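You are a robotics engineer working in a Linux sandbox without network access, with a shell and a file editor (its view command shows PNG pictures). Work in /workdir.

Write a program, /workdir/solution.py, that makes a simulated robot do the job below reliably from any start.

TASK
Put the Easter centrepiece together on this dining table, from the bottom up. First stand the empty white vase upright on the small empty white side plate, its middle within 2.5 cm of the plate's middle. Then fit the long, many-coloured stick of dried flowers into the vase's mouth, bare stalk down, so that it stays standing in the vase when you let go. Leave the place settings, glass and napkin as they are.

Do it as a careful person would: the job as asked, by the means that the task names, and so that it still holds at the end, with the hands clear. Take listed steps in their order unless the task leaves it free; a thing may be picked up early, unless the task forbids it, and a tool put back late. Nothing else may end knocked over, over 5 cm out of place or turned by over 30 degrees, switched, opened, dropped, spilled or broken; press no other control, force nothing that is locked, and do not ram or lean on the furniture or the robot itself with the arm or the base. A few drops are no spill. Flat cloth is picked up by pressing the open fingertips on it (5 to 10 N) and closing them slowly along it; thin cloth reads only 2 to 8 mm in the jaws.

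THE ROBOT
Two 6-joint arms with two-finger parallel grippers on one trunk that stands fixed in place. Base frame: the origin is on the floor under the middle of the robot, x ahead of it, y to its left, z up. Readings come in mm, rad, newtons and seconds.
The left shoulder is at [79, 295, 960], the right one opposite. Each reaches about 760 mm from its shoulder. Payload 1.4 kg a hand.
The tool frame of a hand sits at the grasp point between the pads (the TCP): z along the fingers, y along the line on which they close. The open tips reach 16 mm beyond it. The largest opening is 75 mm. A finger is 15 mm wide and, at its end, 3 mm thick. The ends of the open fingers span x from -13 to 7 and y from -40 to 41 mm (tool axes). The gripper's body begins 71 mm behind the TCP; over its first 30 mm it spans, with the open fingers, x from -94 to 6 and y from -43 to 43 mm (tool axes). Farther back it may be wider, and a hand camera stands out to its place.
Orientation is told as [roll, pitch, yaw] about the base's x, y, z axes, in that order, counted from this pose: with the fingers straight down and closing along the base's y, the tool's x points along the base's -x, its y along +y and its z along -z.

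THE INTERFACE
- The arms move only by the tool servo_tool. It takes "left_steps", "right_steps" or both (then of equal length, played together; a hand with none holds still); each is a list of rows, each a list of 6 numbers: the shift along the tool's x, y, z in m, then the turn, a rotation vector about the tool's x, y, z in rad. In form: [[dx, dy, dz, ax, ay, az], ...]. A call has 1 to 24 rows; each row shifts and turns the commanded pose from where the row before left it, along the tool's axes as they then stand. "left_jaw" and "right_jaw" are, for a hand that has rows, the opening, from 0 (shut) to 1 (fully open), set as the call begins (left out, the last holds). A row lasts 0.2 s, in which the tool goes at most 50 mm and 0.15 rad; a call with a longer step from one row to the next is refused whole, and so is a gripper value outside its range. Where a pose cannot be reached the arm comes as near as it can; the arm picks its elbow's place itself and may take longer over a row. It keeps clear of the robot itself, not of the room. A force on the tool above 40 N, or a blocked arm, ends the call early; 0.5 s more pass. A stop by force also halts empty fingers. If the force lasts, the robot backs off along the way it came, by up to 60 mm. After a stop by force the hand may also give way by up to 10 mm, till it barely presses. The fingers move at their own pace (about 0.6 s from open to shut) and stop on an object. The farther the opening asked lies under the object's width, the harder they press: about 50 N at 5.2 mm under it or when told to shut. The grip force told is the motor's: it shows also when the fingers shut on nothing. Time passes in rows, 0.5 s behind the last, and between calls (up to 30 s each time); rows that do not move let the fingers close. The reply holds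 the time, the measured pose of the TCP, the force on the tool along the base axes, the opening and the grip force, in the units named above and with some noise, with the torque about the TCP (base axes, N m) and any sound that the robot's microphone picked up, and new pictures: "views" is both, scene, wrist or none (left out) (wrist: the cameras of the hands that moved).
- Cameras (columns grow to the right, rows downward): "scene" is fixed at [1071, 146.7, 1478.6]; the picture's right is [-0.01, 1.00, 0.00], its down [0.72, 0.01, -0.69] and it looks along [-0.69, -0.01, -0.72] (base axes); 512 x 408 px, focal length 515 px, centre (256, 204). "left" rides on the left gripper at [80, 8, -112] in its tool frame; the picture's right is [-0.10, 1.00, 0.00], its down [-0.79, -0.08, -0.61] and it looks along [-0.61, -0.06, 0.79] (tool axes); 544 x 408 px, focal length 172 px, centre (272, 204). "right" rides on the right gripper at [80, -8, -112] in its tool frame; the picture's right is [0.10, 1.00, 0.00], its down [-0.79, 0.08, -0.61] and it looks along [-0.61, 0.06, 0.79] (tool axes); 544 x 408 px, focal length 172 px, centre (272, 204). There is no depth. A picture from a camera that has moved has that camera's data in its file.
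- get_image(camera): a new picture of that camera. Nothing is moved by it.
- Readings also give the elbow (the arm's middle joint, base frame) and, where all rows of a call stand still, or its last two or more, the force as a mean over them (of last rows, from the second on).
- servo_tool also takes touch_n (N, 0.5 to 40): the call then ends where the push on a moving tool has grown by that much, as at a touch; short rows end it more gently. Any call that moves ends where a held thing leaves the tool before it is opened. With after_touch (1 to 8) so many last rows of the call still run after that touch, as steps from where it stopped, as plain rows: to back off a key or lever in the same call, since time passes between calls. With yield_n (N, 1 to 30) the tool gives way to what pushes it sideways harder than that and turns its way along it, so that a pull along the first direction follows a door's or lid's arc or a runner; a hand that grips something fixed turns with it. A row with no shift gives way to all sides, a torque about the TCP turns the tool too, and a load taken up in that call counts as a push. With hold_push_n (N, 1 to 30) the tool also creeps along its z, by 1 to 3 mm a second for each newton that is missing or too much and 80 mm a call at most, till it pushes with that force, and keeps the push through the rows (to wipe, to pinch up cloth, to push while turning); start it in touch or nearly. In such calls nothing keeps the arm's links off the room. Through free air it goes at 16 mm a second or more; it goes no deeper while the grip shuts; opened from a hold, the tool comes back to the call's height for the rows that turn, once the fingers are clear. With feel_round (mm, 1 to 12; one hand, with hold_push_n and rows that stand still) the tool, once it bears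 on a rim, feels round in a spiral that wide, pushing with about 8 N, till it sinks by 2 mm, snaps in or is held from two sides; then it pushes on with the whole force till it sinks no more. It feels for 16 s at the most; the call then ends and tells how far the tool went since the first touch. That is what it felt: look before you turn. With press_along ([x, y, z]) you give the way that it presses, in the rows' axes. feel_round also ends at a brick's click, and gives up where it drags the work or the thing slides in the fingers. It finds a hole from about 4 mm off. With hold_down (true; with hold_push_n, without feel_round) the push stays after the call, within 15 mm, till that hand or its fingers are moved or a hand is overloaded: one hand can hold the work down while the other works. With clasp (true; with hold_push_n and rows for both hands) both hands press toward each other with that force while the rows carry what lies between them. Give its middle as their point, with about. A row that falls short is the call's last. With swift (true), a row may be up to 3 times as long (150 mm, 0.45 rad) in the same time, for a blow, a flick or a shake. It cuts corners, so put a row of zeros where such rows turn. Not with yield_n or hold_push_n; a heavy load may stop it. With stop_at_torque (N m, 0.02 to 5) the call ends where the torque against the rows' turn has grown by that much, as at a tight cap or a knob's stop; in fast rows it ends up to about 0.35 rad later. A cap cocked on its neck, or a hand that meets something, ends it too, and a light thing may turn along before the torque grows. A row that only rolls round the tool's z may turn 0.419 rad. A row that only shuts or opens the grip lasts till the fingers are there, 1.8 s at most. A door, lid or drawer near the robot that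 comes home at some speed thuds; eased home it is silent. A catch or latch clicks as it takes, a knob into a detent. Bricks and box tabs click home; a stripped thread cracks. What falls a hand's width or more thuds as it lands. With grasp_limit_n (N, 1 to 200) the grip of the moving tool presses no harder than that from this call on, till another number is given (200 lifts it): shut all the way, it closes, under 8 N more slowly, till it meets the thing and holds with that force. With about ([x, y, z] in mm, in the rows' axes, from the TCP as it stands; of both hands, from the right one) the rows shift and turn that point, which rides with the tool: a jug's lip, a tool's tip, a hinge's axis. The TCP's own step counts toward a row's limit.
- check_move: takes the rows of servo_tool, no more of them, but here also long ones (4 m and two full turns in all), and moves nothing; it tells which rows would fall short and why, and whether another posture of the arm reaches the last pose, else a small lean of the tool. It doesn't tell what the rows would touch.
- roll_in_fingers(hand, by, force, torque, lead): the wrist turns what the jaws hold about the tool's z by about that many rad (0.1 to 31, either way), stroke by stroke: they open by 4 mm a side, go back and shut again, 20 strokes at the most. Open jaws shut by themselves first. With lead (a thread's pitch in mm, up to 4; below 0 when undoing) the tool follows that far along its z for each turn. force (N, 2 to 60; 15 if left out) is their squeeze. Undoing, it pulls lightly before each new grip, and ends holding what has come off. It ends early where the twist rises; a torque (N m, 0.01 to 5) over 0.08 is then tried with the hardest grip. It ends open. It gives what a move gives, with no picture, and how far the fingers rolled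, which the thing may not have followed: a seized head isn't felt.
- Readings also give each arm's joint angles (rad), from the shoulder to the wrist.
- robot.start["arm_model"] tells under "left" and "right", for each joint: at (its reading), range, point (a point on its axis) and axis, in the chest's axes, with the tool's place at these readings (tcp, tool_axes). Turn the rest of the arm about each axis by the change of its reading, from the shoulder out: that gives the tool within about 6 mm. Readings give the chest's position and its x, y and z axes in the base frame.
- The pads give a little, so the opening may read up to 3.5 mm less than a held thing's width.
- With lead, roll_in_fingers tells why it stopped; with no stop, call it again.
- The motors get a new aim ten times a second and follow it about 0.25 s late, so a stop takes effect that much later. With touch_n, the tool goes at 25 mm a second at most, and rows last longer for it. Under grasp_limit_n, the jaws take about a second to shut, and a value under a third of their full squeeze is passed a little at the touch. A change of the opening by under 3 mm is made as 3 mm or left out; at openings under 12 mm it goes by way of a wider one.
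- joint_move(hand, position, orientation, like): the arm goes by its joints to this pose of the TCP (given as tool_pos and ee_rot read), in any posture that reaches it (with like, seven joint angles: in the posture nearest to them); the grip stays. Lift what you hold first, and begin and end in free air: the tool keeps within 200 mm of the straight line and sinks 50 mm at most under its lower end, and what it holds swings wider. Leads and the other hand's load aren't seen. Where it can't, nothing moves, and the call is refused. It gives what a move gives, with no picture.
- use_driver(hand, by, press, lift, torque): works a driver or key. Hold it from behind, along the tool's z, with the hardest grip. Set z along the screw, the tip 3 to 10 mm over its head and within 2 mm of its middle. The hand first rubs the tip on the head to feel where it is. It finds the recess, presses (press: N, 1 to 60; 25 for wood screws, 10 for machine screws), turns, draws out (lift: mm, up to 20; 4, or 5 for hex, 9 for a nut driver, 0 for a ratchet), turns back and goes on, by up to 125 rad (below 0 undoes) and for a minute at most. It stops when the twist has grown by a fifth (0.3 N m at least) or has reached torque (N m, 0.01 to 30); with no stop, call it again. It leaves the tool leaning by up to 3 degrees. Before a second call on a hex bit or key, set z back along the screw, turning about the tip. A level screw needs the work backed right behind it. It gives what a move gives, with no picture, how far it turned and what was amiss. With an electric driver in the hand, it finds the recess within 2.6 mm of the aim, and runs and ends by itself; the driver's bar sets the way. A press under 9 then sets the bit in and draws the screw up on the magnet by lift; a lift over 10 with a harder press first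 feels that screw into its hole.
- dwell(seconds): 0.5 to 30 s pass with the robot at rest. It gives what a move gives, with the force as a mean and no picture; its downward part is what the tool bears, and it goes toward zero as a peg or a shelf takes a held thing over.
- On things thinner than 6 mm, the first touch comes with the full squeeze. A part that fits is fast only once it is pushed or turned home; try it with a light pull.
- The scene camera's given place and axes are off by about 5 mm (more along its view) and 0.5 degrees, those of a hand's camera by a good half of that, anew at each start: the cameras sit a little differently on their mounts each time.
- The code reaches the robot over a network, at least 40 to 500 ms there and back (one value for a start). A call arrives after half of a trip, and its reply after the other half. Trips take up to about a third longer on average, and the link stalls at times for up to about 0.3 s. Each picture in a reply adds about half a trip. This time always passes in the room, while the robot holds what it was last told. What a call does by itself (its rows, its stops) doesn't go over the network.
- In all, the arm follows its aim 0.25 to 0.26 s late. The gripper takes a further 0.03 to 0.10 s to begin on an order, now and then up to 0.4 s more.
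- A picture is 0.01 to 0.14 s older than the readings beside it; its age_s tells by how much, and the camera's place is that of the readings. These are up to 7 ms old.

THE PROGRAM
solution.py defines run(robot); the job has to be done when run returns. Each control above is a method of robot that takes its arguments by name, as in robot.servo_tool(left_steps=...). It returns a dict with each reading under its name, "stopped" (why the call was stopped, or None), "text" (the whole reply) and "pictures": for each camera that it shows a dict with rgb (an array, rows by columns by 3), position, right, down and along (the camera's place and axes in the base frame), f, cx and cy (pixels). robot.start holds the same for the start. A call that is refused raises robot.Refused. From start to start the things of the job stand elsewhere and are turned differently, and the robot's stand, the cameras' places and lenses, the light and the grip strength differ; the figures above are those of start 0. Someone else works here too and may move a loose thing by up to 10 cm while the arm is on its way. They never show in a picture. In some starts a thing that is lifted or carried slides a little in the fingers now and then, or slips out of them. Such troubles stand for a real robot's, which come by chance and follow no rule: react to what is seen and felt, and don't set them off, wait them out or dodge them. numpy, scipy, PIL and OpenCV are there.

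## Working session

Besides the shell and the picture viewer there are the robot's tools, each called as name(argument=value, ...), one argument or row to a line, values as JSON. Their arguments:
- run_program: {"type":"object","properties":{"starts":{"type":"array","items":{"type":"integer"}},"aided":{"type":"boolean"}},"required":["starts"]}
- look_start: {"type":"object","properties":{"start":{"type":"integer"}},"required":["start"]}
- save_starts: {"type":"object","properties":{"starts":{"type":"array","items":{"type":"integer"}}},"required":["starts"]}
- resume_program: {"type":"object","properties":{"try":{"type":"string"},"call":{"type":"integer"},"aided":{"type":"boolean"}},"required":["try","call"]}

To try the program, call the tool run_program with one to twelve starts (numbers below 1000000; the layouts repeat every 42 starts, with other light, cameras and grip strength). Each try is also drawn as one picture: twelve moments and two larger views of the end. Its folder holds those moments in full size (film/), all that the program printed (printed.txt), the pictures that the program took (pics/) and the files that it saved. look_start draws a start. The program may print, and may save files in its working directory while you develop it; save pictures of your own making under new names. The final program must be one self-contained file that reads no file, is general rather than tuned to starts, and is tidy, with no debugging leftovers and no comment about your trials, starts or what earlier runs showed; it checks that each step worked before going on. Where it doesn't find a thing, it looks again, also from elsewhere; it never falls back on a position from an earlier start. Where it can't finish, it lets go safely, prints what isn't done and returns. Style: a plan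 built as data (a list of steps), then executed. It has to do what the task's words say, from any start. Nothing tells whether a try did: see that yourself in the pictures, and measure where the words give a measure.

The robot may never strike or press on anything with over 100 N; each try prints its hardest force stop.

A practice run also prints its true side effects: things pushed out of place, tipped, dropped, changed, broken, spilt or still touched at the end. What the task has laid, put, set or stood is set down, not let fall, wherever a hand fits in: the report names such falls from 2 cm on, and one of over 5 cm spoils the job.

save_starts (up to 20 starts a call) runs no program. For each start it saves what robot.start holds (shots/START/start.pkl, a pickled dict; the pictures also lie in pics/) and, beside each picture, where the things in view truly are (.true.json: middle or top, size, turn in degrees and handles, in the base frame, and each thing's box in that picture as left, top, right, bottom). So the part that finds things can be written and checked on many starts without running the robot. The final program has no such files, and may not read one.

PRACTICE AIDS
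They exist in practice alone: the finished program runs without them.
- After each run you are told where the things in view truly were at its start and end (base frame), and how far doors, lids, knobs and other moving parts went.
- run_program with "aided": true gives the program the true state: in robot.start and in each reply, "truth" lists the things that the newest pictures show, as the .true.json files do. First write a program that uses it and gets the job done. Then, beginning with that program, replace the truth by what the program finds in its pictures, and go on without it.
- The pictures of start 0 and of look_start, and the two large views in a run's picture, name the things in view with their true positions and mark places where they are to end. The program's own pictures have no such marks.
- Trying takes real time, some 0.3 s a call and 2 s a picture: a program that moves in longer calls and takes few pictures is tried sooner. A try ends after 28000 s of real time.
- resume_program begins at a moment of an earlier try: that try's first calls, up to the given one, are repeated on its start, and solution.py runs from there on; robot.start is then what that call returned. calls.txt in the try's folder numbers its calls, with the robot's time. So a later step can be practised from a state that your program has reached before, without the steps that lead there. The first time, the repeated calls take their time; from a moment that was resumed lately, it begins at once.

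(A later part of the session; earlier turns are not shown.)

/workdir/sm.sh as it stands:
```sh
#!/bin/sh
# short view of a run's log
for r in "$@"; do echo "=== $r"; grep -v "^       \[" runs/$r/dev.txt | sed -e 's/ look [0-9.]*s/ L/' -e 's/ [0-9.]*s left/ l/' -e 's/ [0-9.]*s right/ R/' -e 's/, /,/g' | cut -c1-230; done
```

```bash
cd /workdir && wc -l src/*.py && ./sm.sh 095_start213 | head -300 | cut -c1-200
```

```text
  123 src/a_head.py
   63 src/b_kinematics.py
  348 src/c_vision.py
  146 src/d_rig.py
  156 src/e_motion.py
  356 src/f_planning.py
  411 src/g_job.py
 1603 total
=== 095_start213
#1 t=1 L plate 0.90 [525,-36,768] err [2,-8,0] | stick 0.74 [467,39,776] err [3,-8,0] | vase 0.83 [733,254,820] err [2,-9,0] 
#4 t=14 L plate 0.90 [525,-35,768] err [2,-7,0] | stick 0.53 [466,40,776] err [2,-7,0] | vase 0.81 [732,256,820] err [1,-7,0] 
#4 t=14 survey [437,48] 136 0.36 [0.22] [409.0,80.0,837.0] [[508,350,1042],[443,-267,941]]
#6 t=24 L plate 0.93 [525,-35,768] err [2,-7,0] | stick 0.74 [465,40,776] err [1,-7,0] | vase 0.77 [732,255,820] err [1,-8,0] 
#8 t=29 L plate 0.94 [525,-35,768] err [2,-7,0] | stick 0.75 [465,40,776] err [1,-7,0] | vase 0.62 [732,255,820] err [1,-8,0] 
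#10 t=34 straddle l tcp [736,208,862] miss [0,1,-1] q [-0.12,1.19,0.75,0.21,-0.07,-0.04] w 51.9 g 0.1 F [-10.7,1.9,0.8]
       hold [93,45,45] [-0.84,0.0,-0.54] tilt 57
#12 t=37 close_on l tcp [738,212,865] miss [2,4,2] q [-0.12,1.19,0.74,0.21,-0.05,-0.04] w 11.3 g 50.4 F [-5.9,1.1,1.7]
#15 t=41 L plate 0.93 [525,-35,768] err [2,-7,0] | stick 0.75 [465,40,776] err [1,-7,0] 
       HELD [0.63 0.45 0.5 ] [ 0.03 -0.16 -0.03] [-4.  1. 12. -1. -2. -3.] depth 14 w 8.1 tilt 8 [732,252,836] err [2,-8,-1] 8 [769.0,904.0]
#15 t=41 lift_vase l tcp [718,210,884] miss [-4,2,-16] q [-0.12,1.08,0.84,0.27,-0.06,-0.04] w 8.1 g 49.6 F [9.2,-1.7,-4.1]
   SETBACK stopped in row 12 (left hand): the held thing left the tool; the commanded pose is now the measured one
#23 t=54 back_out l tcp [619,195,1013] miss [-1,1,-3] q [-0.09,0.67,1.01,0.65,-0.44,-0.51] w 51.8 g 0.0 F [-0.1,-0.8,-2.2]
#24 t=55 L plate 0.93 [525,-36,768] err [2,-8,0] | stick 0.75 [465,40,776] err [1,-7,0] | vase 0.80 [676,211,820] err [1,-8,0] 
#26 t=62 L plate 0.92 [525,-36,768] err [2,-8,0] | stick 0.75 [466,39,776] err [2,-8,0] | vase 0.80 [676,210,820] err [1,-9,0] 
#26 t=62 survey [437,48] 136 0.36 [0.22] [409.0,80.0,837.0] [[462,346,1041],[442,-267,941]]
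#28 t=71 L plate 0.91 [525,-36,768] err [2,-8,0] | stick 0.75 [466,40,776] err [2,-7,0] | vase 0.71 [676,210,820] err [1,-9,0] 
#30 t=76 L plate 0.92 [525,-36,768] err [2,-8,0] | stick 0.75 [466,40,776] err [2,-7,0] | vase 0.60 [676,211,820] err [1,-8,0] 
#32 t=82 straddle l tcp [680,166,859] miss [1,1,2] q [-0.22,1.09,0.84,0.42,0.05,0.05] w 51.8 g 0.1 F [-13.7,2.3,-0.3]
       hold [76,45,62] [-0.71,0.0,-0.71] tilt 45
#34 t=84 close_on l tcp [681,168,859] miss [2,3,2] q [-0.22,1.09,0.84,0.42,0.06,0.05] w 9.2 g 49.9 F [-4.3,0.7,2.8]
#37 t=88 L plate 0.93 [525,-35,768] err [2,-7,0] | stick 0.75 [466,40,776] err [2,-7,0] 
       HELD [0.59 0.53 0.55] [ 0.06 -0.   -0.02] [-0. -0.  3. -2.  2. -3.] depth 21 w 9.0 tilt 3 [660,216,843] err [0,-7,-2] 2 [782.0,908.0]
#37 t=88 lift_vase l tcp [661,173,884] miss [-4,4,-10] q [-0.22,1.0,0.89,0.5,0.05,0.05] w 9.0 g 50.3 F [6.6,-0.4,-4.3]
   SETBACK stopped in row 10 (left hand): the held thing left the tool; the commanded pose is now the measured one
#45 t=101 back_out l tcp [595,80,1033] miss [0,-1,-2] q [-0.42,0.71,0.87,0.7,0.12,0.02] w 52.2 g 0.0 F [5.1,-2.3,0.8]
#46 t=102 L plate 0.92 [525,-35,768] err [2,-7,0] | stick 0.75 [466,40,776] err [2,-7,0] | vase 0.78 [636,128,820] err [1,-7,0] 
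#48 t=111 L plate 0.93 [525,-35,768] err [2,-7,0] | stick 0.74 [466,40,776] err [2,-7,0] | vase 0.78 [636,128,820] err [1,-7,0] 
#48 t=111 survey [437,48] 136 0.36 [0.22] [409.0,80.0,837.0] [[464,343,1030],[442,-267,941]]
#50 t=120 L plate 0.93 [525,-35,768] err [2,-7,0] | stick 0.75 [466,40,776] err [2,-7,0] | vase 0.77 [637,128,820] err [2,-7,0] 
#52 t=125 L plate 0.92 [525,-35,768] err [2,-7,0] | stick 0.75 [466,40,776] err [2,-7,0] | vase 0.59 [636,128,820] err [1,-7,0] 
#54 t=130 straddle l tcp [624,82,855] miss [-2,-2,-1] q [-0.36,0.97,1.05,0.39,-0.05,-0.06] w 51.9 g 0.0 F [-10.7,4.9,0.8]
       hold [71,45,66] [-0.67,0.0,-0.74] tilt 42
#56 t=133 close_on l tcp [626,83,858] miss [0,-1,1] q [-0.36,0.97,1.04,0.4,-0.05,-0.06] w 6.9 g 50.4 F [-0.2,-1.0,1.5]
#62 t=141 close_on l tcp [626,83,855] miss [0,-1,-2] q [-0.36,0.98,1.07,0.36,-0.05,-0.06] w 9.9 g 50.6 F [-4.2,2.0,1.1]
#65 t=145 L plate 0.93 [526,-36,768] err [3,-8,0] | stick 0.72 [464,41,776] err [1,-7,0] 
       HELD [0.59 0.45 0.45] [ 0.01  0.   -0.03] [-4. -2. -7. -1. -2. -4.] depth 31 w 9.8 tilt 2 [617,130,850] err [2,-8,0] 2 [788.0,912.0]
#65 t=145 lift_vase l tcp [610,87,879] miss [-4,1,-9] q [-0.36,0.9,1.07,0.47,-0.05,-0.06] w 9.8 g 49.6 F [6.2,-1.3,-4.8]
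#69 t=155 L plate 0.60 [519,-42,768] err [4,-3,-5] | stick 0.76 [462,43,776] err [2,-7,0] 
       HELD [0.56 0.52 0.28] [-0.03  0.03  0.1 ] [ 10.   1.  13.   6.   3. -26.] depth 15 w 2.9 tilt 5 [542,-34,834] err [1,-8,0] 6 [766.0,901.0]
#73 t=165 L plate 0.69 [516,-46,768] err [2,-7,0] | stick 0.71 [461,43,776] err [1,-7,0] 
       HELD [0.64 0.54 0.13] [ 0.06 -0.1  -0.31] [-7. -1.  5. -1. -7. -7.] depth 16 w 3.1 tilt 15 [516,-63,844] err [2,-6,0] 16 [771.0,917.0]
   SETBACK stopped in row 6 (left hand): the held thing left the tool; the commanded pose is now the measured one
#81 t=176 back_out l tcp [488,-106,957] miss [1,0,-3] q [-0.84,0.98,0.5,0.99,0.3,0.06] w 52.4 g 0.1 F [-0.3,0.7,-0.7]
#82 t=177 L plate 0.63 [515,-47,768] err [1,-8,0] | stick 0.68 [461,43,776] err [1,-7,0] | vase 0.72 [508,-70,832] err [2,-7,0] tilt 12/11 
#85 t=188 L plate 0.59 [515,-46,768] err [1,-7,0] | stick 0.76 [461,43,776] err [1,-7,0] | vase 0.70 [508,-70,832] err [2,-7,0] tilt 11/11 
#85 t=188 survey [437,48] 136 0.36 [0.22] [409.0,80.0,837.0] [[335,272,926],[367,-290,926]]
#87 t=195 L plate 0.65 [515,-47,768] err [1,-8,0] | stick 0.64 [461,42,776] err [1,-8,0] | vase 0.67 [508,-70,833] err [2,-7,1] tilt 13/11 
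#89 t=200 L plate 0.66 [515,-47,768] err [1,-8,0] | stick 0.57 [462,42,776] err [2,-8,0] | vase 0.62 [509,-70,833] err [3,-7,1] tilt 12/11 
#91 t=206 straddle R tcp [540,-100,874] miss [1,-1,0] q [0.44,0.71,1.33,0.51,-0.13,0.12] w 51.9 g 0.0 F [1.1,-0.1,2.3]
       hold [71,45,66] [-0.67,0.0,-0.74] tilt 35
#93 t=209 close_on R tcp [540,-97,873] miss [1,2,-1] q [0.44,0.71,1.33,0.5,-0.12,0.11] w 11.2 g 50.4 F [-1.1,0.2,1.0]
#96 t=213 L plate 0.61 [517,-46,768] err [3,-7,0] | stick 0.50 [462,44,776] err [2,-6,0] 
       HELD [0.39 0.53 0.49] [0.01 0.   0.01] [-5.  0.  3. -1. -2. -0.] depth 25 w 11.2 tilt 14 [502,-73,850] err [2,-7,0] 13 [779.0,921.0]
#96 t=213 lift_vase R tcp [528,-104,892] miss [-4,-1,-7] q [0.45,0.68,1.3,0.6,-0.12,0.11] w 11.2 g 50.0 F [0.6,-0.6,-6.0]
#99 t=222 L plate 0.63 [516,-46,768] err [2,-7,0] | stick 0.49 [462,43,776] err [2,-7,0] 
       HELD [0.5  0.56 0.48] [-0.   -0.17  0.01] [-0.  1.  2. -0.  1. -1.] depth 23 w 9.8 tilt 9 [524,-42,855] err [2,-6,0] 10 [784.0,927.0]
#103 t=231 L plate 0.70 [518,-46,768] err [4,-7,0] | stick 0.44 [462,43,776] err [2,-7,0] 
       HELD [0.4  0.55 0.48] [0.01 0.   0.  ] [-0.  0. -1.  1.  1. -2.] depth 24 w 9.7 tilt 0 [517,-45,860] err [3,-6,1] 0 [799.0,920.0]
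#103 t=231 carry_vase R tcp [539,-85,896] miss [0,0,0] q [0.41,0.74,1.16,0.67,0.04,0.08] w 9.7 g 49.8 F [3.4,2.5,-3.9]
#111 t=243 release R tcp [542,-89,855] miss [2,-2,-1] q [0.4,0.78,1.25,0.55,0.05,0.09] w 52.2 g 0.0 F [-0.9,-0.3,0.9]
#114 t=246 L plate 0.69 [517,-47,768] err [3,-8,0] | stick 0.66 [462,42,776] err [2,-8,0] | vase 0.63 [520,-48,825] err [3,-7,1] tilt 1/0 
#116 t=255 L plate 0.67 [517,-46,768] err [3,-7,0] | stick 0.70 [462,42,776] err [2,-8,0] | vase 0.77 [520,-48,824] err [3,-7,0] tilt 1/0 
#116 t=255 survey [437,48] 136 0.36 [0.22] [409.0,80.0,837.0] [[335,272,925],[362,-274,930]]
#118 t=265 L plate 0.67 [516,-47,768] err [2,-8,0] | stick 0.72 [462,42,776] err [2,-8,0] | vase 0.75 [520,-48,824] err [3,-7,0] tilt 0/0 
#120 t=270 L plate 0.67 [516,-46,768] err [2,-7,0] | stick 0.73 [462,41,776] err [2,-9,0] | vase 0.77 [519,-48,824] err [2,-7,0] tilt 0/0 
#128 t=288 drag_stick l tcp [602,214,894] miss [-2,1,-3] q [-0.16,1.02,0.68,1.1,0.22,0.98] w 19.5 g 0.1 F [-0.5,-0.2,-2.0]
#129 t=288 L plate 0.69 [517,-46,768] err [3,-7,0] | stick 0.74 [608,179,776] err [2,-9,2] | vase 0.81 [520,-48,824] err [3,-7,0] tilt 0/0 
#131 t=298 L plate 0.69 [517,-46,768] err [3,-7,0] | stick 0.74 [608,179,776] err [2,-9,2] | vase 0.82 [520,-48,824] err [3,-7,0] tilt 0/0 
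#131 t=298 survey [437,48] 136 0.36 [0.22] [409.0,80.0,837.0] [[397,300,979],[362,-274,929]]
#133 t=306 L plate 0.68 [517,-47,768] err [3,-8,0] | stick 0.74 [608,179,776] err [2,-9,2] | vase 0.83 [520,-48,824] err [3,-7,0] tilt 0/0 
#135 t=311 L plate 0.69 [517,-47,768] err [3,-8,0] | stick 0.75 [608,180,776] err [2,-8,2] | vase 0.82 [520,-48,824] err [3,-7,0] tilt 0/0 
#142 t=324 drag_stick l tcp [621,214,893] miss [-1,1,-3] q [-0.19,1.0,0.79,0.91,0.4,0.99] w 18.8 g 0.0 F [-0.4,-0.4,-2.4]
#143 t=324 L plate 0.69 [517,-46,768] err [3,-7,0] | stick 0.76 [633,198,776] err [3,-9,2] | vase 0.82 [520,-48,824] err [3,-7,0] tilt 0/0 
#145 t=333 L plate 0.67 [517,-46,768] err [3,-7,0] | stick 0.75 [632,199,776] err [2,-8,2] | vase 0.80 [519,-48,825] err [2,-7,1] tilt 1/0 
#145 t=333 survey [437,48] 136 0.36 [0.22] [409.0,80.0,837.0] [[406,310,1024],[363,-274,928]]
#147 t=342 L plate 0.70 [517,-46,768] err [3,-7,0] | stick 0.75 [632,199,776] err [2,-8,2] | vase 0.80 [519,-48,824] err [2,-7,0] tilt 1/0 
#149 t=347 L plate 0.69 [518,-46,768] err [4,-7,0] | stick 0.72 [632,199,776] err [2,-8,2] | vase 0.84 [520,-48,824] err [3,-7,0] tilt 0/0 
#153 t=356 straddle l tcp [599,160,784] miss [1,0,-1] q [-0.23,1.17,0.82,0.83,0.22,1.08] w 48.0 g 0.0 F [-5.2,1.0,1.6]
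       hold [-214,0,87] [0.94,0.0,-0.34] tilt 22
#155 t=360 close_on l tcp [598,161,782] miss [1,0,-2] q [-0.23,1.18,0.82,0.83,0.22,1.08] w 28.8 g 3.2 F [2.1,-0.7,0.5]
#161 t=366 L plate 0.69 [517,-46,768] err [3,-7,0] | vase 0.83 [520,-47,824] err [3,-6,0] tilt 0/0 
       HELD [0.68 0.05 0.18] [-0.   -0.02  0.01] [ 1. -0.  3.  1.  1.  4.] s 231 w 28.8 tilt 91 [619,195,880] err [3,-9,2] 64 [856.0,899.0]
#161 t=366 lift_stick l tcp [583,157,891] miss [0,1,-2] q [-0.25,1.05,0.64,1.15,0.24,1.1] w 28.8 g 2.9 F [7.6,-1.8,-0.1]
   SETBACK stopped in row 3 (left hand): the held thing left the tool; the commanded pose is now the measured one
#172 t=381 back_out l tcp [545,96,1000] miss [-51,-66,204] q [-0.35,0.32,1.74,0.3,0.17,2.09] w 51.8 g 0.0 F [1.7,-2.2,0.4]
#173 t=382 L plate 0.69 [517,-46,768] | stick 0.69 [636,123,776] | vase 0.80 [520,-48,824] tilt 0/None 
#176 t=389 L plate 0.68 [517,-46,768] | stick 0.72 [637,123,776] | vase 0.79 [519,-48,824] tilt 0/None 
#176 t=389 survey [437,48] 136 0.36 [0.22] None [[514,91,997],[363,-274,928]]
#179 t=396 L plate 0.68 [517,-46,768] | stick 0.73 [636,123,776] | vase 0.70 [520,-47,825] tilt 1/None 
#181 t=401 L plate 0.69 [518,-46,768] | stick 0.72 [636,123,776] | vase 0.79 [520,-47,824] tilt 1/None 
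#188 t=413 drag_stick l tcp [569,129,1012] miss [-44,-73,113] q [-0.28,0.32,1.71,0.27,0.16,2.02] w 19.0 g 0.0 F [5.7,-1.4,0.3]
#189 t=414 L plate 0.67 [518,-46,768] | stick 0.75 [636,123,776] | vase 0.81 [520,-47,824] tilt 0/None 
#191 t=420 L plate 0.66 [517,-46,768] | stick 0.72 [636,123,776] | vase 0.78 [520,-48,824] tilt 0/None 
#191 t=420 survey [437,48] 136 0.36 [0.22] None [[545,117,1034],[363,-274,928]]
#194 t=431 L plate 0.69 [517,-46,768] | stick 0.72 [637,123,776] | vase 0.84 [520,-47,824] tilt 0/None 
#196 t=436 L plate 0.69 [517,-46,768] | stick 0.72 [637,123,776] | vase 0.85 [520,-47,824] tilt 0/None 
   SETBACK the fingers did not get down to the table
#201 t=445 back_out l tcp [588,128,957] miss [-28,-10,75] q [-0.26,0.45,1.88,-0.41,-0.09,0.22] w 48.0 g 0.0 F [5.3,-1.5,-0.9]
#202 t=446 L plate 0.68 [517,-46,768] | stick 0.72 [637,123,776] | vase 0.84 [520,-47,824] tilt 0/None 
#205 t=456 L plate 0.69 [517,-46,768] | stick 0.72 [637,124,776] | vase 0.83 [520,-47,824] tilt 0/None 
#205 t=456 survey [437,48] 136 0.36 [0.22] None [[482,128,989],[363,-274,928]]
#208 t=462 L plate 0.69 [518,-46,768] | stick 0.72 [637,125,776] | vase 0.83 [520,-47,824] tilt 0/None 
#210 t=467 L plate 0.68 [517,-46,768] | stick 0.73 [637,123,776] | vase 0.85 [520,-47,824] tilt 0/None 
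#217 t=479 drag_stick l tcp [479,202,961] miss [-133,0,60] q [-0.3,0.05,2.27,-0.01,0.46,1.9] w 18.8 g 0.0 F [6.3,-0.8,0.3]
#218 t=480 L plate 0.69 [518,-46,768] | stick 0.72 [637,123,776] | vase 0.84 [520,-47,824] tilt 0/None 
#220 t=485 L plate 0.69 [518,-46,768] | stick 0.72 [638,122,776] | vase 0.83 [520,-48,824] tilt 0/None 
#220 t=485 survey [437,48] 136 0.36 [0.22] None [[389,177,951],[363,-274,928]]
#223 t=493 L plate 0.69 [518,-46,768] | stick 0.71 [638,124,776] | vase 0.82 [520,-48,824] tilt 0/None 
#225 t=498 L plate 0.69 [518,-46,768] | stick 0.71 [637,123,776] | vase 0.84 [520,-47,824] tilt 0/None 
#232 t=510 drag_stick l tcp [359,284,957] miss [-251,47,51] q [-0.13,-0.52,2.86,-0.22,0.44,1.75] w 18.8 g 0.1 F [2.1,1.1,-1.4]
#233 t=511 L plate 0.69 [518,-46,768] | stick 0.72 [637,123,776] | vase 0.82 [520,-47,824] tilt 0/None 
#236 t=518 L plate 0.70 [518,-46,768] | stick 0.72 [637,122,776] | vase 0.86 [520,-47,824] tilt 0/None 
#236 t=518 survey [437,48] 136 0.36 [0.22] None [[322,275,946],[363,-274,929]]
#239 t=524 L plate 0.69 [518,-46,768] | stick 0.72 [637,123,776] | vase 0.85 [520,-47,824] tilt 0/None 
#241 t=530 L plate 0.69 [518,-46,768] | stick 0.73 [637,123,776] | vase 0.84 [520,-48,824] tilt 0/None 
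#248 t=542 drag_stick l tcp [345,319,939] miss [-264,106,32] q [0.06,-0.49,3.06,-0.55,0.29,1.78] w 19.5 g 0.0 F [3.1,1.9,-0.5]
#249 t=542 L plate 0.68 [518,-46,768] | stick 0.73 [637,122,776] | vase 0.84 [520,-47,824] tilt 0/None 
#252 t=549 L plate 0.68 [518,-46,768] | stick 0.72 [637,123,776] | vase 0.85 [520,-48,824] tilt 0/None 
#252 t=549 survey [437,48] 136 0.36 [0.22] None [[333,322,948],[363,-274,929]]
#255 t=556 L plate 0.68 [517,-46,768] | stick 0.72 [637,122,776] | vase 0.84 [520,-47,824] tilt 0/None 
#257 t=561 L plate 0.68 [518,-46,768] | stick 0.72 [637,122,776] | vase 0.84 [520,-47,824] tilt 0/None 
#264 t=572 drag_stick l tcp [376,334,935] miss [-234,120,29] q [0.27,-0.29,2.85,-0.47,-0.04,1.52] w 18.8 g 0.0 F [3.7,1.0,-0.4]
#265 t=573 L plate 0.68 [518,-46,768] | stick 0.73 [637,123,776] | vase 0.86 [520,-47,824] tilt 0/None 
#268 t=580 L plate 0.69 [518,-46,768] | stick 0.72 [637,123,776] | vase 0.80 [520,-48,824] tilt 0/None 
#268 t=580 survey [437,48] 136 0.36 [0.22] None [[334,332,927],[363,-274,929]]
#271 t=589 L plate 0.69 [518,-46,768] | stick 0.70 [637,121,776] | vase 0.81 [520,-48,824] tilt 0/None 
#273 t=594 L plate 0.68 [518,-46,768] | stick 0.70 [637,121,776] | vase 0.84 [520,-47,824] tilt 0/None 
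   SETBACK the fingers did not get down to the table
#278 t=603 back_out l tcp [511,407,989] miss [-103,266,107] q [0.41,0.21,2.16,-0.45,-0.6,-0.2] w 47.5 g 0.0 F [6.8,1.4,-1.2]
#279 t=604 L plate 0.69 [518,-46,768] | stick 0.71 [638,123,776] | vase 0.85 [520,-47,824] tilt 0/None 
#282 t=612 L plate 0.69 [518,-46,768] | stick 0.72 [637,123,776] | vase 0.82 [520,-48,824] tilt 0/None 
#282 t=612 survey [437,48] 136 0.36 [0.22] None [[354,377,930],[363,-274,929]]
#285 t=618 L plate 0.68 [518,-46,768] | stick 0.72 [637,122,776] | vase 0.85 [520,-47,824] tilt 0/None 
#287 t=623 L plate 0.68 [518,-46,768] | stick 0.72 [637,122,776] | vase 0.84 [520,-47,824] tilt 0/None 
#294 t=634 drag_stick l tcp [354,382,929] miss [-252,174,22] q [0.36,-0.05,3.06,-1.24,-0.02,0.73] w 18.6 g 0.0 F [2.4,0.9,-3.5]
#295 t=635 L plate 0.69 [517,-46,768] | stick 0.72 [637,123,776] | vase 0.85 [520,-47,824] tilt 0/None 
#298 t=642 L plate 0.68 [518,-46,768] | stick 0.72 [637,122,776] | vase 0.83 [520,-47,824] tilt 0/None 
#298 t=642 survey [437,48] 136 0.36 [0.22] None [[341,352,947],[363,-274,929]]
#301 t=648 L plate 0.68 [518,-46,768] | stick 0.72 [637,122,776] | vase 0.83 [520,-48,824] tilt 0/None 
#303 t=652 L plate 0.69 [518,-46,768] | stick 0.72 [637,122,776] | vase 0.82 [520,-47,824] tilt 0/None 
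#310 t=664 drag_stick l tcp [351,370,958] miss [-257,159,51] q [0.3,-0.45,2.96,-0.66,0.04,0.8] w 19.2 g 0.0 F [3.1,2.4,-1.4]
#311 t=664 L plate 0.69 [518,-46,768] | stick 0.72 [637,123,776] | vase 0.85 [520,-48,824] tilt 0/None 
#314 t=671 L plate 0.69 [518,-46,768] | stick 0.72 [637,122,776] | vase 0.85 [520,-47,824] tilt 0/None 
#314 t=671 survey [437,48] 136 0.36 [0.22] None [[330,364,958],[363,-274,929]]
#317 t=676 L plate 0.69 [518,-46,768] | stick 0.72 [637,123,776] | vase 0.85 [520,-47,824] tilt 0/None 
#319 t=681 L plate 0.69 [518,-46,768] | stick 0.72 [637,122,776] | vase 0.83 [520,-47,824] tilt 0/None 
#326 t=693 drag_stick l tcp [325,387,977] miss [-283,175,71] q [0.5,-0.65,2.97,-0.5,-0.21,0.73] w 19.5 g 0.1 F [2.7,-0.8,-0.1]
#327 t=694 L plate 0.68 [518,-46,768] | stick 0.72 [637,123,776] | vase 0.86 [520,-48,824] tilt 0/None 
#330 t=700 L plate 0.69 [518,-46,768] | stick 0.72 [637,123,776] | vase 0.83 [520,-48,824] tilt 0/None 
#330 t=700 survey [437,48] 136 0.36 [0.22] None [[321,378,973],[363,-274,929]]
#333 t=706 L plate 0.69 [518,-46,768] | stick 0.72 [637,123,776] | vase 0.85 [520,-48,824] tilt 0/None 
#335 t=711 L plate 0.68 [518,-46,768] | stick 0.72 [637,123,776] | vase 0.85 [520,-47,824] tilt 0/None 
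#342 t=722 drag_stick l tcp [294,407,997] miss [-312,197,91] q [0.77,-0.83,3.02,-0.45,-0.48,0.68] w 19.2 g 0.0 F [2.0,-1.5,-0.1]
#343 t=723 L plate 0.68 [518,-46,768] | stick 0.72 [637,122,776] | vase 0.82 [520,-47,824] tilt 0/None 
#346 t=730 L plate 0.68 [518,-46,768] | stick 0.72 [637,122,776] | vase 0.83 [520,-48,824] tilt 0/None 
#346 t=730 survey [437,48] 136 0.36 [0.22] None [[320,388,985],[363,-274,929]]
   SETBACK the stick is where no hand can take it
#346 t=730 back_out 0.0s
#347 t=733 L plate 0.69 [518,-46,768] | stick 0.72 [637,122,776] | vase 0.84 [520,-47,824] tilt 0/None 
#349 t=739 L plate 0.68 [518,-46,768] | stick 0.72 [637,123,776] | vase 0.85 [520,-48,824] tilt 0/None 
#349 t=739 survey [437,48] 136 0.36 [0.22] None [[282,415,985],[363,-274,929]]
#352 t=745 L plate 0.68 [518,-46,768] | stick 0.72 [637,122,776] | vase 0.84 [520,-47,824] tilt 0/None 
#354 t=750 L plate 0.69 [518,-46,768] | stick 0.72 [637,123,776] | vase 0.84 [520,-48,824] tilt 0/None 
#361 t=762 drag_stick l tcp [285,425,1004] miss [-321,212,98] q [0.9,-0.8,2.96,-0.4,-0.61,0.58] w 18.9 g 0.0 F [2.8,0.7,0.7]
#362 t=763 L plate 0.69 [518,-46,768] | stick 0.72 [637,123,776] | vase 0.84 [520,-48,824] tilt 0/None 
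#365 t=770 L plate 0.68 [518,-46,768] | stick 0.72 [637,122,776] | vase 0.86 [520,-48,824] tilt 0/None 
#365 t=770 survey [437,48] 136 0.36 [0.22] None [[292,417,980],[363,-274,929]]
#368 t=776 L plate 0.68 [518,-46,768] | stick 0.72 [637,123,776] | vase 0.85 [520,-47,824] tilt 0/None 
#370 t=780 L plate 0.69 [518,-46,768] | stick 0.72 [637,122,776] | vase 0.84 [520,-48,824] tilt 0/None 
#377 t=792 drag_stick l tcp [222,467,1016] miss [-383,255,113] q [1.43,-0.72,2.93,-0.46,-1.18,0.34] w 18.9 g 0.0 F [2.0,0.5,-1.1]
#378 t=793 L plate 0.69 [518,-46,768] | stick 0.72 [637,122,776] | vase 0.86 [520,-48,824] tilt 0/None 
#381 t=801 L plate 0.68 [518,-46,768] | stick 0.72 [637,122,776] | vase 0.85 [520,-48,824] tilt 0/None 
#381 t=801 survey [437,48] 136 0.36 [0.22] None [[281,427,961],[363,-274,929]]
#384 t=807 L plate 0.68 [518,-46,768] | stick 0.72 [637,122,776] | vase 0.85 [520,-48,824] tilt 0/None 
#386 t=812 L plate 0.68 [518,-46,768] | stick 0.72 [637,122,776] | vase 0.84 [520,-48,824] tilt 0/None 
#393 t=824 drag_stick l tcp [170,515,1013] miss [-437,305,110] q [1.69,-0.62,2.96,-0.62,-1.28,0.06] w 19.5 g 0.0 F [1.7,3.2,-1.3]
#394 t=825 L plate 0.69 [518,-46,768] | stick 0.73 [637,122,776] | vase 0.85 [520,-48,824] tilt 0/None 
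#397 t=830 L plate 0.69 [518,-46,768] | stick 0.73 [637,122,776] | vase 0.84 [520,-48,824] tilt 0/None 
#397 t=830 survey [437,48] 136 0.36 [0.22] None [[143,529,1018],[363,-274,929]]
   SETBACK stopped in row 15 (left hand): the force on the tool passed its limit at 47 N (the readings are from after the stop); the commanded pose is now the measured one
#402 t=842 back_out l tcp [326,524,943] miss [-2,-1,-4] q [0.66,-0.12,2.81,-0.81,0.12,0.54] w 19.5 g 0.1 F [-0.3,1.0,-4.1]
#403 t=843 L plate 0.68 [518,-46,768] | stick 0.73 [637,122,776] | vase 0.84 [520,-48,824] tilt 0/None 
#405 t=852 L plate 0.68 [518,-46,768] | stick 0.72 [637,124,776] | vase 0.85 [520,-47,824] tilt 0/None 
#405 t=852 survey [437,48] 136 0.36 [0.22] None [[403,286,951],[363,-274,929]]
#407 t=860 L plate 0.68 [518,-46,768] | stick 0.72 [637,122,776] | vase 0.83 [520,-48,824] tilt 0/None 
#409 t=865 L plate 0.68 [518,-46,768] | stick 0.71 [636,122,776] | vase 0.83 [520,-47,824] tilt 0/None 
#416 t=877 drag_stick l tcp [615,201,883] miss [-1,-1,-10] q [-0.08,1.02,0.79,1.02,0.01,1.62] w 19.2 g 0.1 F [-3.2,0.7,-3.9]
#417 t=878 L plate 0.69 [518,-46,768] err [4,-7,0] | stick 0.71 [638,145,776] err [2,-8,0] | vase 0.85 [520,-48,824] err [3,-7,0] tilt 0/0 
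#419 t=886 L plate 0.68 [518,-46,768] err [4,-7,0] | stick 0.68 [639,145,776] err [3,-8,0] | vase 0.81 [520,-47,824] err [3,-6,0] tilt 0/0 
#419 t=886 survey [437,48] 136 0.36 [0.22] [409.0,80.0,837.0] [[381,280,973],[363,-274,929]]
#421 t=894 L plate 0.68 [518,-47,768] err [4,-8,0] | stick 0.68 [638,143,776] err [2,-10,0] | vase 0.83 [520,-48,824] err [3,-7,0] tilt 0/0 
#423 t=899 L plate 0.68 [517,-47,768] err [3,-8,0] | stick 0.60 [637,145,776] err [1,-8,0] | vase 0.83 [520,-48,824] err [3,-7,0] tilt 0/0 
#427 t=907 straddle l tcp [634,147,786] miss [1,1,0] q [-0.24,1.19,0.83,0.71,-0.25,-1.32] w 48.0 g 0.2 F [-5.1,1.4,3.3]
       hold [171,0,-50] [-0.94,0.0,0.34] tilt 28
#429 t=911 close_on l tcp [635,147,783] miss [2,1,-4] q [-0.24,1.2,0.82,0.7,-0.25,-1.32] w 26.5 g 0.7 F [-0.4,0.0,2.2]
#434 t=917 close_on l tcp [637,147,783] miss [4,1,-4] q [-0.24,1.2,0.84,0.68,-0.25,-1.32] w 25.1 g 2.4 F [-1.1,1.3,1.9]
#440 t=923 L plate 0.68 [517,-47,768] err [3,-8,0] | vase 0.85 [520,-47,824] err [3,-6,0] tilt 0/0 
       HELD [0.57 0.13 0.51] [-0.   -0.02 -0.01] [-5.  0. -1. -2. -0.  1.] s 174 w 25.1 tilt 89 [616,158,871] err [2,-10,1] 171 [852.0,889.0]
#440 t=923 lift_stick l tcp [613,163,880] miss [-4,1,-13] q [-0.22,1.02,0.78,0.96,-0.27,-1.34] w 25.1 g 3.0 F [6.6,-1.3,0.0]
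#443 t=935 L plate 0.69 [518,-46,768] err [4,-7,0] | vase 0.81 [520,-47,824] err [3,-6,0] tilt 0/0 
       HELD [0.51 0.12 0.5 ] [-0. -0. -0.] [-0. -0.  0. -6.  1. -2.] s 174 w 25.1 tilt 13 [545,-24,1089] err [3,-7,4] 98 [906.0,1265.0]
#443 t=935 raise_stick_over_vase l tcp [535,-27,1085] miss [7,0,-8] q [-0.83,0.66,1.52,-0.91,1.11,-0.17] w 25.1 g 2.2 F [2.2,-2.4,-0.8]
#446 t=942 L plate 0.69 [517,-47,768] err [3,-8,0] | vase 0.78 [521,-48,824] err [4,-7,0] tilt 0/0 
       HELD [0.44 0.15 0.48] [-0. -0.  0.] [-1. -0.  1. -1. -1. -1.] s 172 w 25.1 tilt 19 [551,-18,996] err [2,-6,2] 102 [817.0,1170.0]
#450 t=951 release l tcp [547,-15,923] miss [3,3,-7] q [-0.78,0.82,1.63,-0.65,1.06,0.41] w 75.0 g 0.0 F [-1.0,1.1,1.2]
#452 t=954 L plate 0.69 [518,-46,768] err [4,-7,0] | stick 0.46 [563,-15,926] err [1,-5,0] | vase 0.74 [520,-48,824] err [3,-7,0] tilt 0/0 
#455 t=963 L plate 0.69 [518,-46,768] err [4,-7,0] | stick 0.52 [562,-20,925] err [0,-10,-1] | vase 0.75 [520,-48,824] err [3,-7,0] tilt 1/0 
#455 t=963 survey [437,48] 136 0.36 [0.22] [409.0,80.0,837.0] [[388,284,943],[386,-253,942]]
```

```bash
cd /workdir && cat src/g_job.py
```

```text
# ------------------------------------------------------------------- the job

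WORK_CENTRE, WORK_REACH, MOVED_REACH = np.array([550.0, 80.0]), 420, 130
# How far the vase may be off the plate's middle and lean: what is aimed at, and what will do at a pinch.
WELL_PLACED, PLACED = (12.0, np.radians(4.5)), (19.0, np.radians(9))
ATTEMPTS, SEARCHES, PLACINGS, DRAGS = 16, 5, 3, 4
LEEWAYS = (0, 6, 12, 20)
DRAG_PUSH, DRAG_SINK = 2.5, 3.0  # N and mm by which the fingertips bear on the stick that they draw
DRAG_COST = 12  # what a pull has to gain in merit

# How a thing is held: the jaws' force, the widths that they can read, and how far it can swivel and slide in them.
Hold = namedtuple("Hold", "force widths swivel slide")
HOLDS = {"vase": Hold(FULL_GRIP, (2.5, 26), 0.4, 16), "stick": Hold(1.7, (12, 40), 1.2, 32)}
EMPTY_GRIP = 0.45  # N that fingers read at most when they touch nothing
DEEP_PINCH = 7.5  # a pinch that spans the wall's curve reads at least this width
FIRM_GRIP, LEVER_GRIP = 0.9, 0.035  # N for lifting the stick, and more for each mm off its point of balance


class Job:
    """What is known of the table, and the steps that work on it."""

    def __init__(self, robot):
        self.robot, self.rig = robot, Rig()
        self.arms = {side: Arm(robot, side, self.rig) for side in BASES}
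        self.things, self.seen, self.views, self.overviews = {}, set(), [], []
        self.calibrated, self.placings = {"scene"}, 0
        self.arm = self.holding = self.held = self.grip = self.pose_for = self.middle = None
        self.yaw = self.azimuth = self.twist = self.leeway = 0.0

    # Looking

    def take_pictures(self):
        reply = self.robot.servo_tool(left_steps=[STILL], right_steps=[STILL], views="both")
        for arm in self.arms.values():
            arm.reply = reply
            self.rig.doubt(arm.side, arm.read_joints())
        self.views = [View(camera, shot, self.arms[camera].read_joints() if camera in self.arms else None)
                      for camera, shot in reply["pictures"].items()]
        self.rig.place(self.views)

    def search_area(self, name):
        if name not in self.seen:
            return WORK_CENTRE, WORK_REACH
        return KINDS[name].numbers(self.things[name])[:2], MOVED_REACH

    def locate(self, views):
        """The things that are not in a hand and that one picture at least shows well."""
        found = {"plate": locate_plate(views, *self.search_area("plate"))[0]}
        if self.holding != "vase":
            found["vase"] = locate_vase(views, *self.search_area("vase"), found["plate"])[0]
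        if self.holding != "stick":
            sticks = [locate_lying_stick(views)] + ([locate_standing_stick(views, found["vase"])] if "vase" in found else [])
            found["stick"] = max(sticks, key=lambda stick: stick[1])[0]
        self.ratings = {name: np.round([KINDS[name].fit(view, view.eye, thing, 1)[0] for view in views], 2).tolist() for name, thing in found.items()}
        return {name: thing for name, thing in found.items()
                if any(KINDS[name].fit(view, view.eye, thing, 1)[0] > KINDS[name].least for view in views)}

    def look(self):
        """Updates the things and the calibration from new pictures."""
        self.take_pictures()
        seen = self.locate([view for view in self.views if view.camera in self.calibrated])
        marks = {name: thing for name, thing in seen.items() if name != "stick" or thing.along[2] == 0}
        for view in self.views:
            if marks and view.camera in self.arms:
                self.rig.align(view, marks)
        sightings = [sight(view, name, thing) for view in self.views for name, thing in marks.items()]
        sightings = [s for s in sightings if s.rating > KINDS[s.name].least]
        if sightings:
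            seen.update(self.rig.learn(sightings, marks))
            self.calibrated.update(s.view.camera for s in sightings)
        self.rig.place(self.views)
        self.things.update(seen)
        self.seen = set(seen)

    def room(self, arm, **changes):
        """The room around an arm, without what is held and with some things put elsewhere or left out."""
        other = next(other for other in self.arms.values() if other is not arm)
        things = {**self.things, **changes, self.holding: None}
        return Room(arm, other, [thing for thing in things.values() if thing is not None], self.leeway)

    def with_least_leeway(self, planner, name):
        """A plan that keeps the usual gaps or, where there is none, one that comes closer to the things."""
        for self.leeway in LEEWAYS:
            merit, *plan = planner()
            if np.isfinite(merit):
                return plan
        raise Setback(f"the {name} is where no hand can take it")

    def find_napkin(self):
        """The napkin stands in the hands' way; it is looked for until two looks together leave no doubt."""
        if "plate" in self.things and (len(self.overviews) < 6 or "napkin" not in self.things):
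            self.overviews = self.overviews[-6:] + self.views
            self.rig.place(self.overviews)
            napkin = locate_napkin(self.overviews, self.things["plate"], 300)
            if napkin:
                self.things["napkin"] = napkin

    def take_posts(self, shunned):
        """Takes both hands clear of the work, to where their cameras see it; tells whether one moved."""
        targets = np.vstack([np.atleast_2d(KINDS[name].marks(thing) if name in KINDS else thing.fold + 80 * UP)
                             for name, thing in self.things.items()] or [vector(*WORK_CENTRE, TABLE)])
        scene, moved = np.array(self.robot.start["pictures"]["scene"]["position"], float), False
        for arm in sorted(self.arms.values(), key=lambda arm: arm is not self.arm):
            room = self.room(arm)
            post = plan_post(room, targets, scene, shunned)
            if post is not None:
                arm.opening, moved = FULL_OPENING, True
                arm.follow(plan_route(room, post, FULL_OPENING))
        self.arm = None
        return moved

    def survey(self):
        """Finds all things with the hands clear of them, from other places if need be."""
        shunned, self.leeway = [], 0
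        self.look()
        self.find_napkin()
        for _ in range(SEARCHES):
            if self.take_posts(shunned) or shunned:
                self.look()
                self.find_napkin()
            missing = sorted(set(KINDS) - self.seen | {"napkin"} - set(self.things))
            if not missing:
                self.middle = runner_middle(next(view for view in self.views if view.camera == "scene"), self.things["plate"])
                return
            shunned = shunned[-4:] + [view.eye.position[0] for view in self.views if view.camera in self.arms]
        raise DeadEnd("not in sight: " + ", ".join(missing))

    def spot(self):
        return Vase(self.things["plate"] + PLATE_WELL * UP, UP)

    def vase_is_on_plate(self):
        vase, fussy = self.things["vase"], self.placings < PLACINGS and not self.stick_is_in_vase()
        offset, lean = WELL_PLACED if fussy else PLACED
        middle = vase.foot + VASE_HEIGHT / 2 * vase.axis
        return length((middle - self.things["plate"])[:2]) < offset and vase.axis[2] > np.cos(lean)

    def stick_is_in_vase(self):
        return self.things["stick"].along[2] > 0.7

    # Moves that both things need

    def approach(self, name, opening):
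        """Brings the open fingers close over a thing, looking twice on the way down; gives the pose for taking it."""
        arm, planned = self.arm, self.pose_for(self.things[name])
        arm.opening = opening
        arm.follow(plan_route(self.room(arm), arm.solve(hovering(planned, HOVER)), opening))
        for height, pace in ((NEAR, STEADY), (0.8 * NEAR, SLOW)):
            self.look()
            pose = self.pose_for(self.things[name])
            if name not in self.seen or length(pose.position - planned.position) > 25:
                raise Setback(f"the {name} is no longer where it was")
            arm.move(hovering(pose, height), pace)
        return pose

    def straddle(self, name, pose):
        self.arm.move(pose, SLOW)
        self.arm.settle()
        if length(self.arm.miss()) > 9:
            raise Setback(f"the fingers did not get around the {name}")

    def close_on(self, name):
        self.arm.shut_jaws(HOLDS[name].force)
        if not HOLDS[name].widths[0] < self.arm.read("width") < HOLDS[name].widths[1]:
            raise Setback(f"the fingers missed the {name}")
        self.holding, self.arm.trail = name, [self.arm.aim]

    def feels(self, name):
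        return self.arm.read("width") > HOLDS[name].widths[0] and self.arm.read("finger_force") > EMPTY_GRIP

    def check_hold(self):
        """Looks at the room and at how the thing sits in the fingers; gives where it is."""
        arm, name = self.arm, self.holding
        self.look()
        if not self.feels(name):
            raise Setback(f"the {name} has slipped out of the fingers")
        held, offset, rating = locate_held(self.views, arm.side, KINDS[name].fit, arm.pose, self.held, HOLDS[name])
        if rating < 0.6 * KINDS[name].least:
            raise Setback(f"it cannot be seen how the {name} sits in the fingers")
        self.held = held
        self.rig.shift(arm.side, offset)
        return carried(arm.pose, held)

    def release(self, opening):
        arm = self.arm
        self.things[self.holding], self.holding = carried(arm.pose, self.held), None
        if arm.weight:
            arm.bear(0, arm.load_point)
        arm.open_jaws(opening)

    def rise(self):
        """Lifts the open hand off what it has let go."""
        arm = self.arm
        for goal in approach_poses(arm.goal)[1::-1]:
            arm.move_towards(goal)

    def back_out(self):
        """After a setback: puts back what is held and lifts the hand clear."""
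        arm, name = self.arm, self.holding
        self.seen, self.holding = set(), None
        if arm is None:
            return
        if name:
            arm.await_jaws()
            if self.feels(name):
                arm.follow([aim + arm.misreading for aim in arm.trail[::-1]], STEADY)
        arm.bear(0, arm.load_point)
        if arm.opening < STICK_OPENING and arm.opening != DRAG_OPENING:
            arm.open_jaws(PINCH_OPENING)
        if arm.pose.position[2] < TABLE + NAPKIN_HEIGHT + NEAR:
            self.rise()

    # The vase

    def best_pinch(self):
        """Merit, hold, heading and hand for taking the vase to the plate."""
        return max(((*plan_pinch(self.room(arm, vase=None), self.things["vase"], self.spot()), arm)
                    for arm in self.arms.values()), key=lambda plan: plan[0])

    def reach_for_vase(self):
        self.held, self.yaw, self.arm = self.with_least_leeway(self.best_pinch, "vase")
        self.pose_for = lambda vase: pinch_pose(self.arm, self.held, vase, self.yaw)
        self.straddle("vase", self.approach("vase", PINCH_OPENING))

    def pinch_vase(self):
        arm = self.arm
        self.close_on("vase")
        for _ in range(2):
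            if arm.read("width") < DEEP_PINCH:
                arm.open_jaws(PINCH_OPENING)
                self.rig.shift(arm.side, 5 * UP)
                arm.move(self.pose_for(self.things["vase"]), SLOW)
                self.close_on("vase")

    def lift_vase(self):
        arm = self.arm
        arm.bear(VASE_WEIGHT, self.held.foot + 0.45 * VASE_HEIGHT * self.held.axis)
        arm.move(hovering(arm.goal, TABLE + VASE_CARRY - self.things["vase"].foot[2]), SLOW)
        self.check_hold()

    def carry_vase(self):
        arm = self.arm
        for _ in range(4):
            room, spot = self.room(arm), self.spot()
            (self.yaw,), (merit,) = best_yaws(room, Vase(self.held.foot[None], self.held.axis[None]), spot)
            if not np.isfinite(merit):
                raise Setback("the vase cannot be stood on the plate in this hold")
            arm.follow(plan_carry(room, self.held, spot.foot + (VASE_CARRY - PLATE_WELL) * UP, self.yaw), STEADY)
            arm.settle()
            vase = self.check_hold()
            if "plate" in self.seen and length((vase.foot - self.spot().foot)[:2]) < 15 and vase.axis[2] > np.cos(0.1):
                return
        raise Setback("the vase did not get over the plate")

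    def set_vase_down(self):
        arm, pose = self.arm, self.pose_for(self.spot())
        arm.move(raised(pose, 20), SLOW)
        arm.settle()
        arm.move(raised(pose, -3), SLOW)
        self.release(PINCH_OPENING)
        self.placings += 1
        self.rise()

    # The stick

    def best_pick(self, stick):
        """Merit, grip and hand for taking the stick to the vase."""
        return max(((*plan_stick_pick(self.room(arm, stick=None), stick, self.things["vase"], self.middle), arm)
                    for arm in self.arms.values()), key=lambda plan: plan[0])

    def reach_for_stick(self):
        """The fingertips feel for the table, so that they can close just clear of it.

        They come to that height from above; the joints' friction then keeps the round stick from pushing them up.
        """
        arm, self.held = self.arm, stick_in_hand(self.grip)
        self.pose_for = lambda stick: grip_pose(self.grip, stick)
        pose = self.approach("stick", STICK_OPENING)
        touch = raised(pose, (STICK_OPENING / 2 - STICK_RADIUS) * abs(np.sin(self.grip.roll)) - TIP_CLEARANCE)
        arm.move(raised(touch, -6), SLOW)
        early = arm.pose.position[2] - touch.position[2]
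        if early > 11:
            raise Setback("the fingers did not get down to the table")
        self.rig.shift(arm.side, -early * UP)
        arm.move(raised(pose, 12), SLOW)
        self.straddle("stick", pose)
        if arm.miss()[2] > 1:
            arm.move(raised(pose, -arm.miss()[2]), SLOW)

    def firm_up_grip(self):
        """A higher force limit would crush the flowers, so the jaws close anew until they stop at a firm grip."""
        arm = self.arm
        for slack in np.linspace(5, 9, 6):
            if arm.read("finger_force") > FIRM_GRIP + LEVER_GRIP * abs(self.grip.place - STICK_BALANCE):
                return
            arm.open_jaws(arm.read("width") + slack)
            self.close_on("stick")

    def way_inward(self):
        """How far the stick would have to slide towards its tip to lie over the middle of the runner."""
        stick = self.things["stick"]
        return (stick.tip + STICK_BALANCE * stick.along - self.middle) @ stick.along

    def best_drags(self):
        """Merit, and plan and hand for each pull that draws the stick along itself to a better place for lifting it."""
        stick, rooms = self.things["stick"], [self.room(arm, stick=None) for arm in self.arms.values()]

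        def worth(slide):
            return self.best_pick(slid(stick, slide))[0] - 0.15 * abs(slide - self.way_inward())

        slides = [way * far for way in (1, -1) for far in np.arange(30, free_run(rooms[0], self.views, stick, way), 30)]
        goal, done, drags = max([0, *slides], key=worth), [0], []
        while len(drags) < DRAGS:
            merit, drag, arm = max(((*plan_stick_drag(room, slid(stick, done[-1]), goal - done[-1]), room.arm)
                                    for room in rooms), key=lambda plan: plan[0])
            if not np.isfinite(merit):
                break
            drags.append((drag, arm))
            done.append(done[-1] + drag.stroke)
        merits = [worth(slide) - DRAG_COST * count for count, slide in enumerate(done)]
        return max(merits), drags[:np.argmax(merits)]

    def drag_stick(self, drag, arm):
        self.arm, self.pose_for = arm, lambda stick: grip_pose(drag.first, stick)
        arm.move(raised(self.approach("stick", DRAG_OPENING), -DRAG_SINK), SLOW)
        arm.bear(-DRAG_PUSH, vector(0, 0, FINGERTIP))
        self.things["stick"] = slid(self.things["stick"], drag.stroke)
        arm.move_towards(raised(grip_pose(drag.last, self.things["stick"]), -DRAG_SINK), SLOW)
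        arm.bear(0, arm.load_point)
        self.rise()

    def draw_stick_inward(self):
        """Draws the stick away from the table's edge and from its neighbours, so that it can be taken in the middle."""
        for _ in range(DRAGS):
            drags, = self.with_least_leeway(self.best_drags, "stick")
            if not drags:
                return
            self.drag_stick(*drags[0])
            self.survey()

    def lift_stick(self):
        self.grip, self.arm = self.with_least_leeway(lambda: self.best_pick(self.things["stick"]), "stick")
        self.reach_for_stick()
        self.close_on("stick")
        self.firm_up_grip()
        self.arm.fix_jaws()
        for pose in plan_stick_lift(self.room(self.arm), self.held, self.way_inward()):
            self.arm.move_towards(pose)
        self.check_hold()

    def raise_stick_over_vase(self):
        arm = self.arm
        for _ in range(5):
            room, vase = self.room(arm), self.things["vase"]
            merit, self.azimuth, self.twist = plan_insertion(room, self.held, vase, arm.joints, self.middle)
            if not np.isfinite(merit) or not self.vase_is_on_plate():
                raise Setback("the stick cannot be stood in the vase")
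            arm.follow(plan_route(room, arm.solve(self.insertion()[0]), 0, self.held), STEADY)
            self.check_hold()
            poses = self.insertion()
            if ("vase" in self.seen and length(poses[0].position - arm.pose.position) < 25
                    and insertion_gap(self.room(arm), poses) > TIGHT / 2):
                return
        raise Setback("the stick did not get over the vase")

    def insertion(self):
        return insertion_poses(self.held, self.things["vase"], self.azimuth, self.twist)

    def stand_stick_in_vase(self):
        arm, (over, inside, leaning) = self.arm, self.insertion()
        arm.move(over, SLOW)
        arm.move(inside, SLOW)
        tip = self.check_hold().tip - self.things["vase"].foot
        if length(tip[:2]) > VASE_BORE or tip[2] > VASE_HEIGHT:
            raise Setback("the stalk did not go into the vase")
        arm.move(self.insertion()[-1], SLOW)
        self.release(FULL_OPENING)
        arm.move_towards(withdrawn(arm.goal))


Goal = namedtuple("Goal", "wording reached steps")
PLAN = [
    Goal("stand the vase on the side plate", Job.vase_is_on_plate,
         [Job.reach_for_vase, Job.pinch_vase, Job.lift_vase, Job.carry_vase, Job.set_vase_down]),
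    Goal("stand the flower stick in the vase", Job.stick_is_in_vase,
         [Job.draw_stick_inward, Job.lift_stick, Job.raise_stick_over_vase, Job.stand_stick_in_vase]),
]


def run(robot):
    job, pending, upset = Job(robot), PLAN, False
    for attempt in range(ATTEMPTS + 1):
        try:
            if upset:
                job.back_out()
            upset = False
            job.survey()
            pending = [goal for goal in PLAN if not goal.reached(job)]
            if not pending or attempt == ATTEMPTS:
                break
            for step in pending[0].steps:
                step(job)
        except (Setback, robot.Refused) as setback:
            print("Setback:", setback)
            upset = True
        except DeadEnd as dead_end:
            print("Giving up:", dead_end)
            break
    for goal in pending:
        print("Not done:", goal.wording)
```

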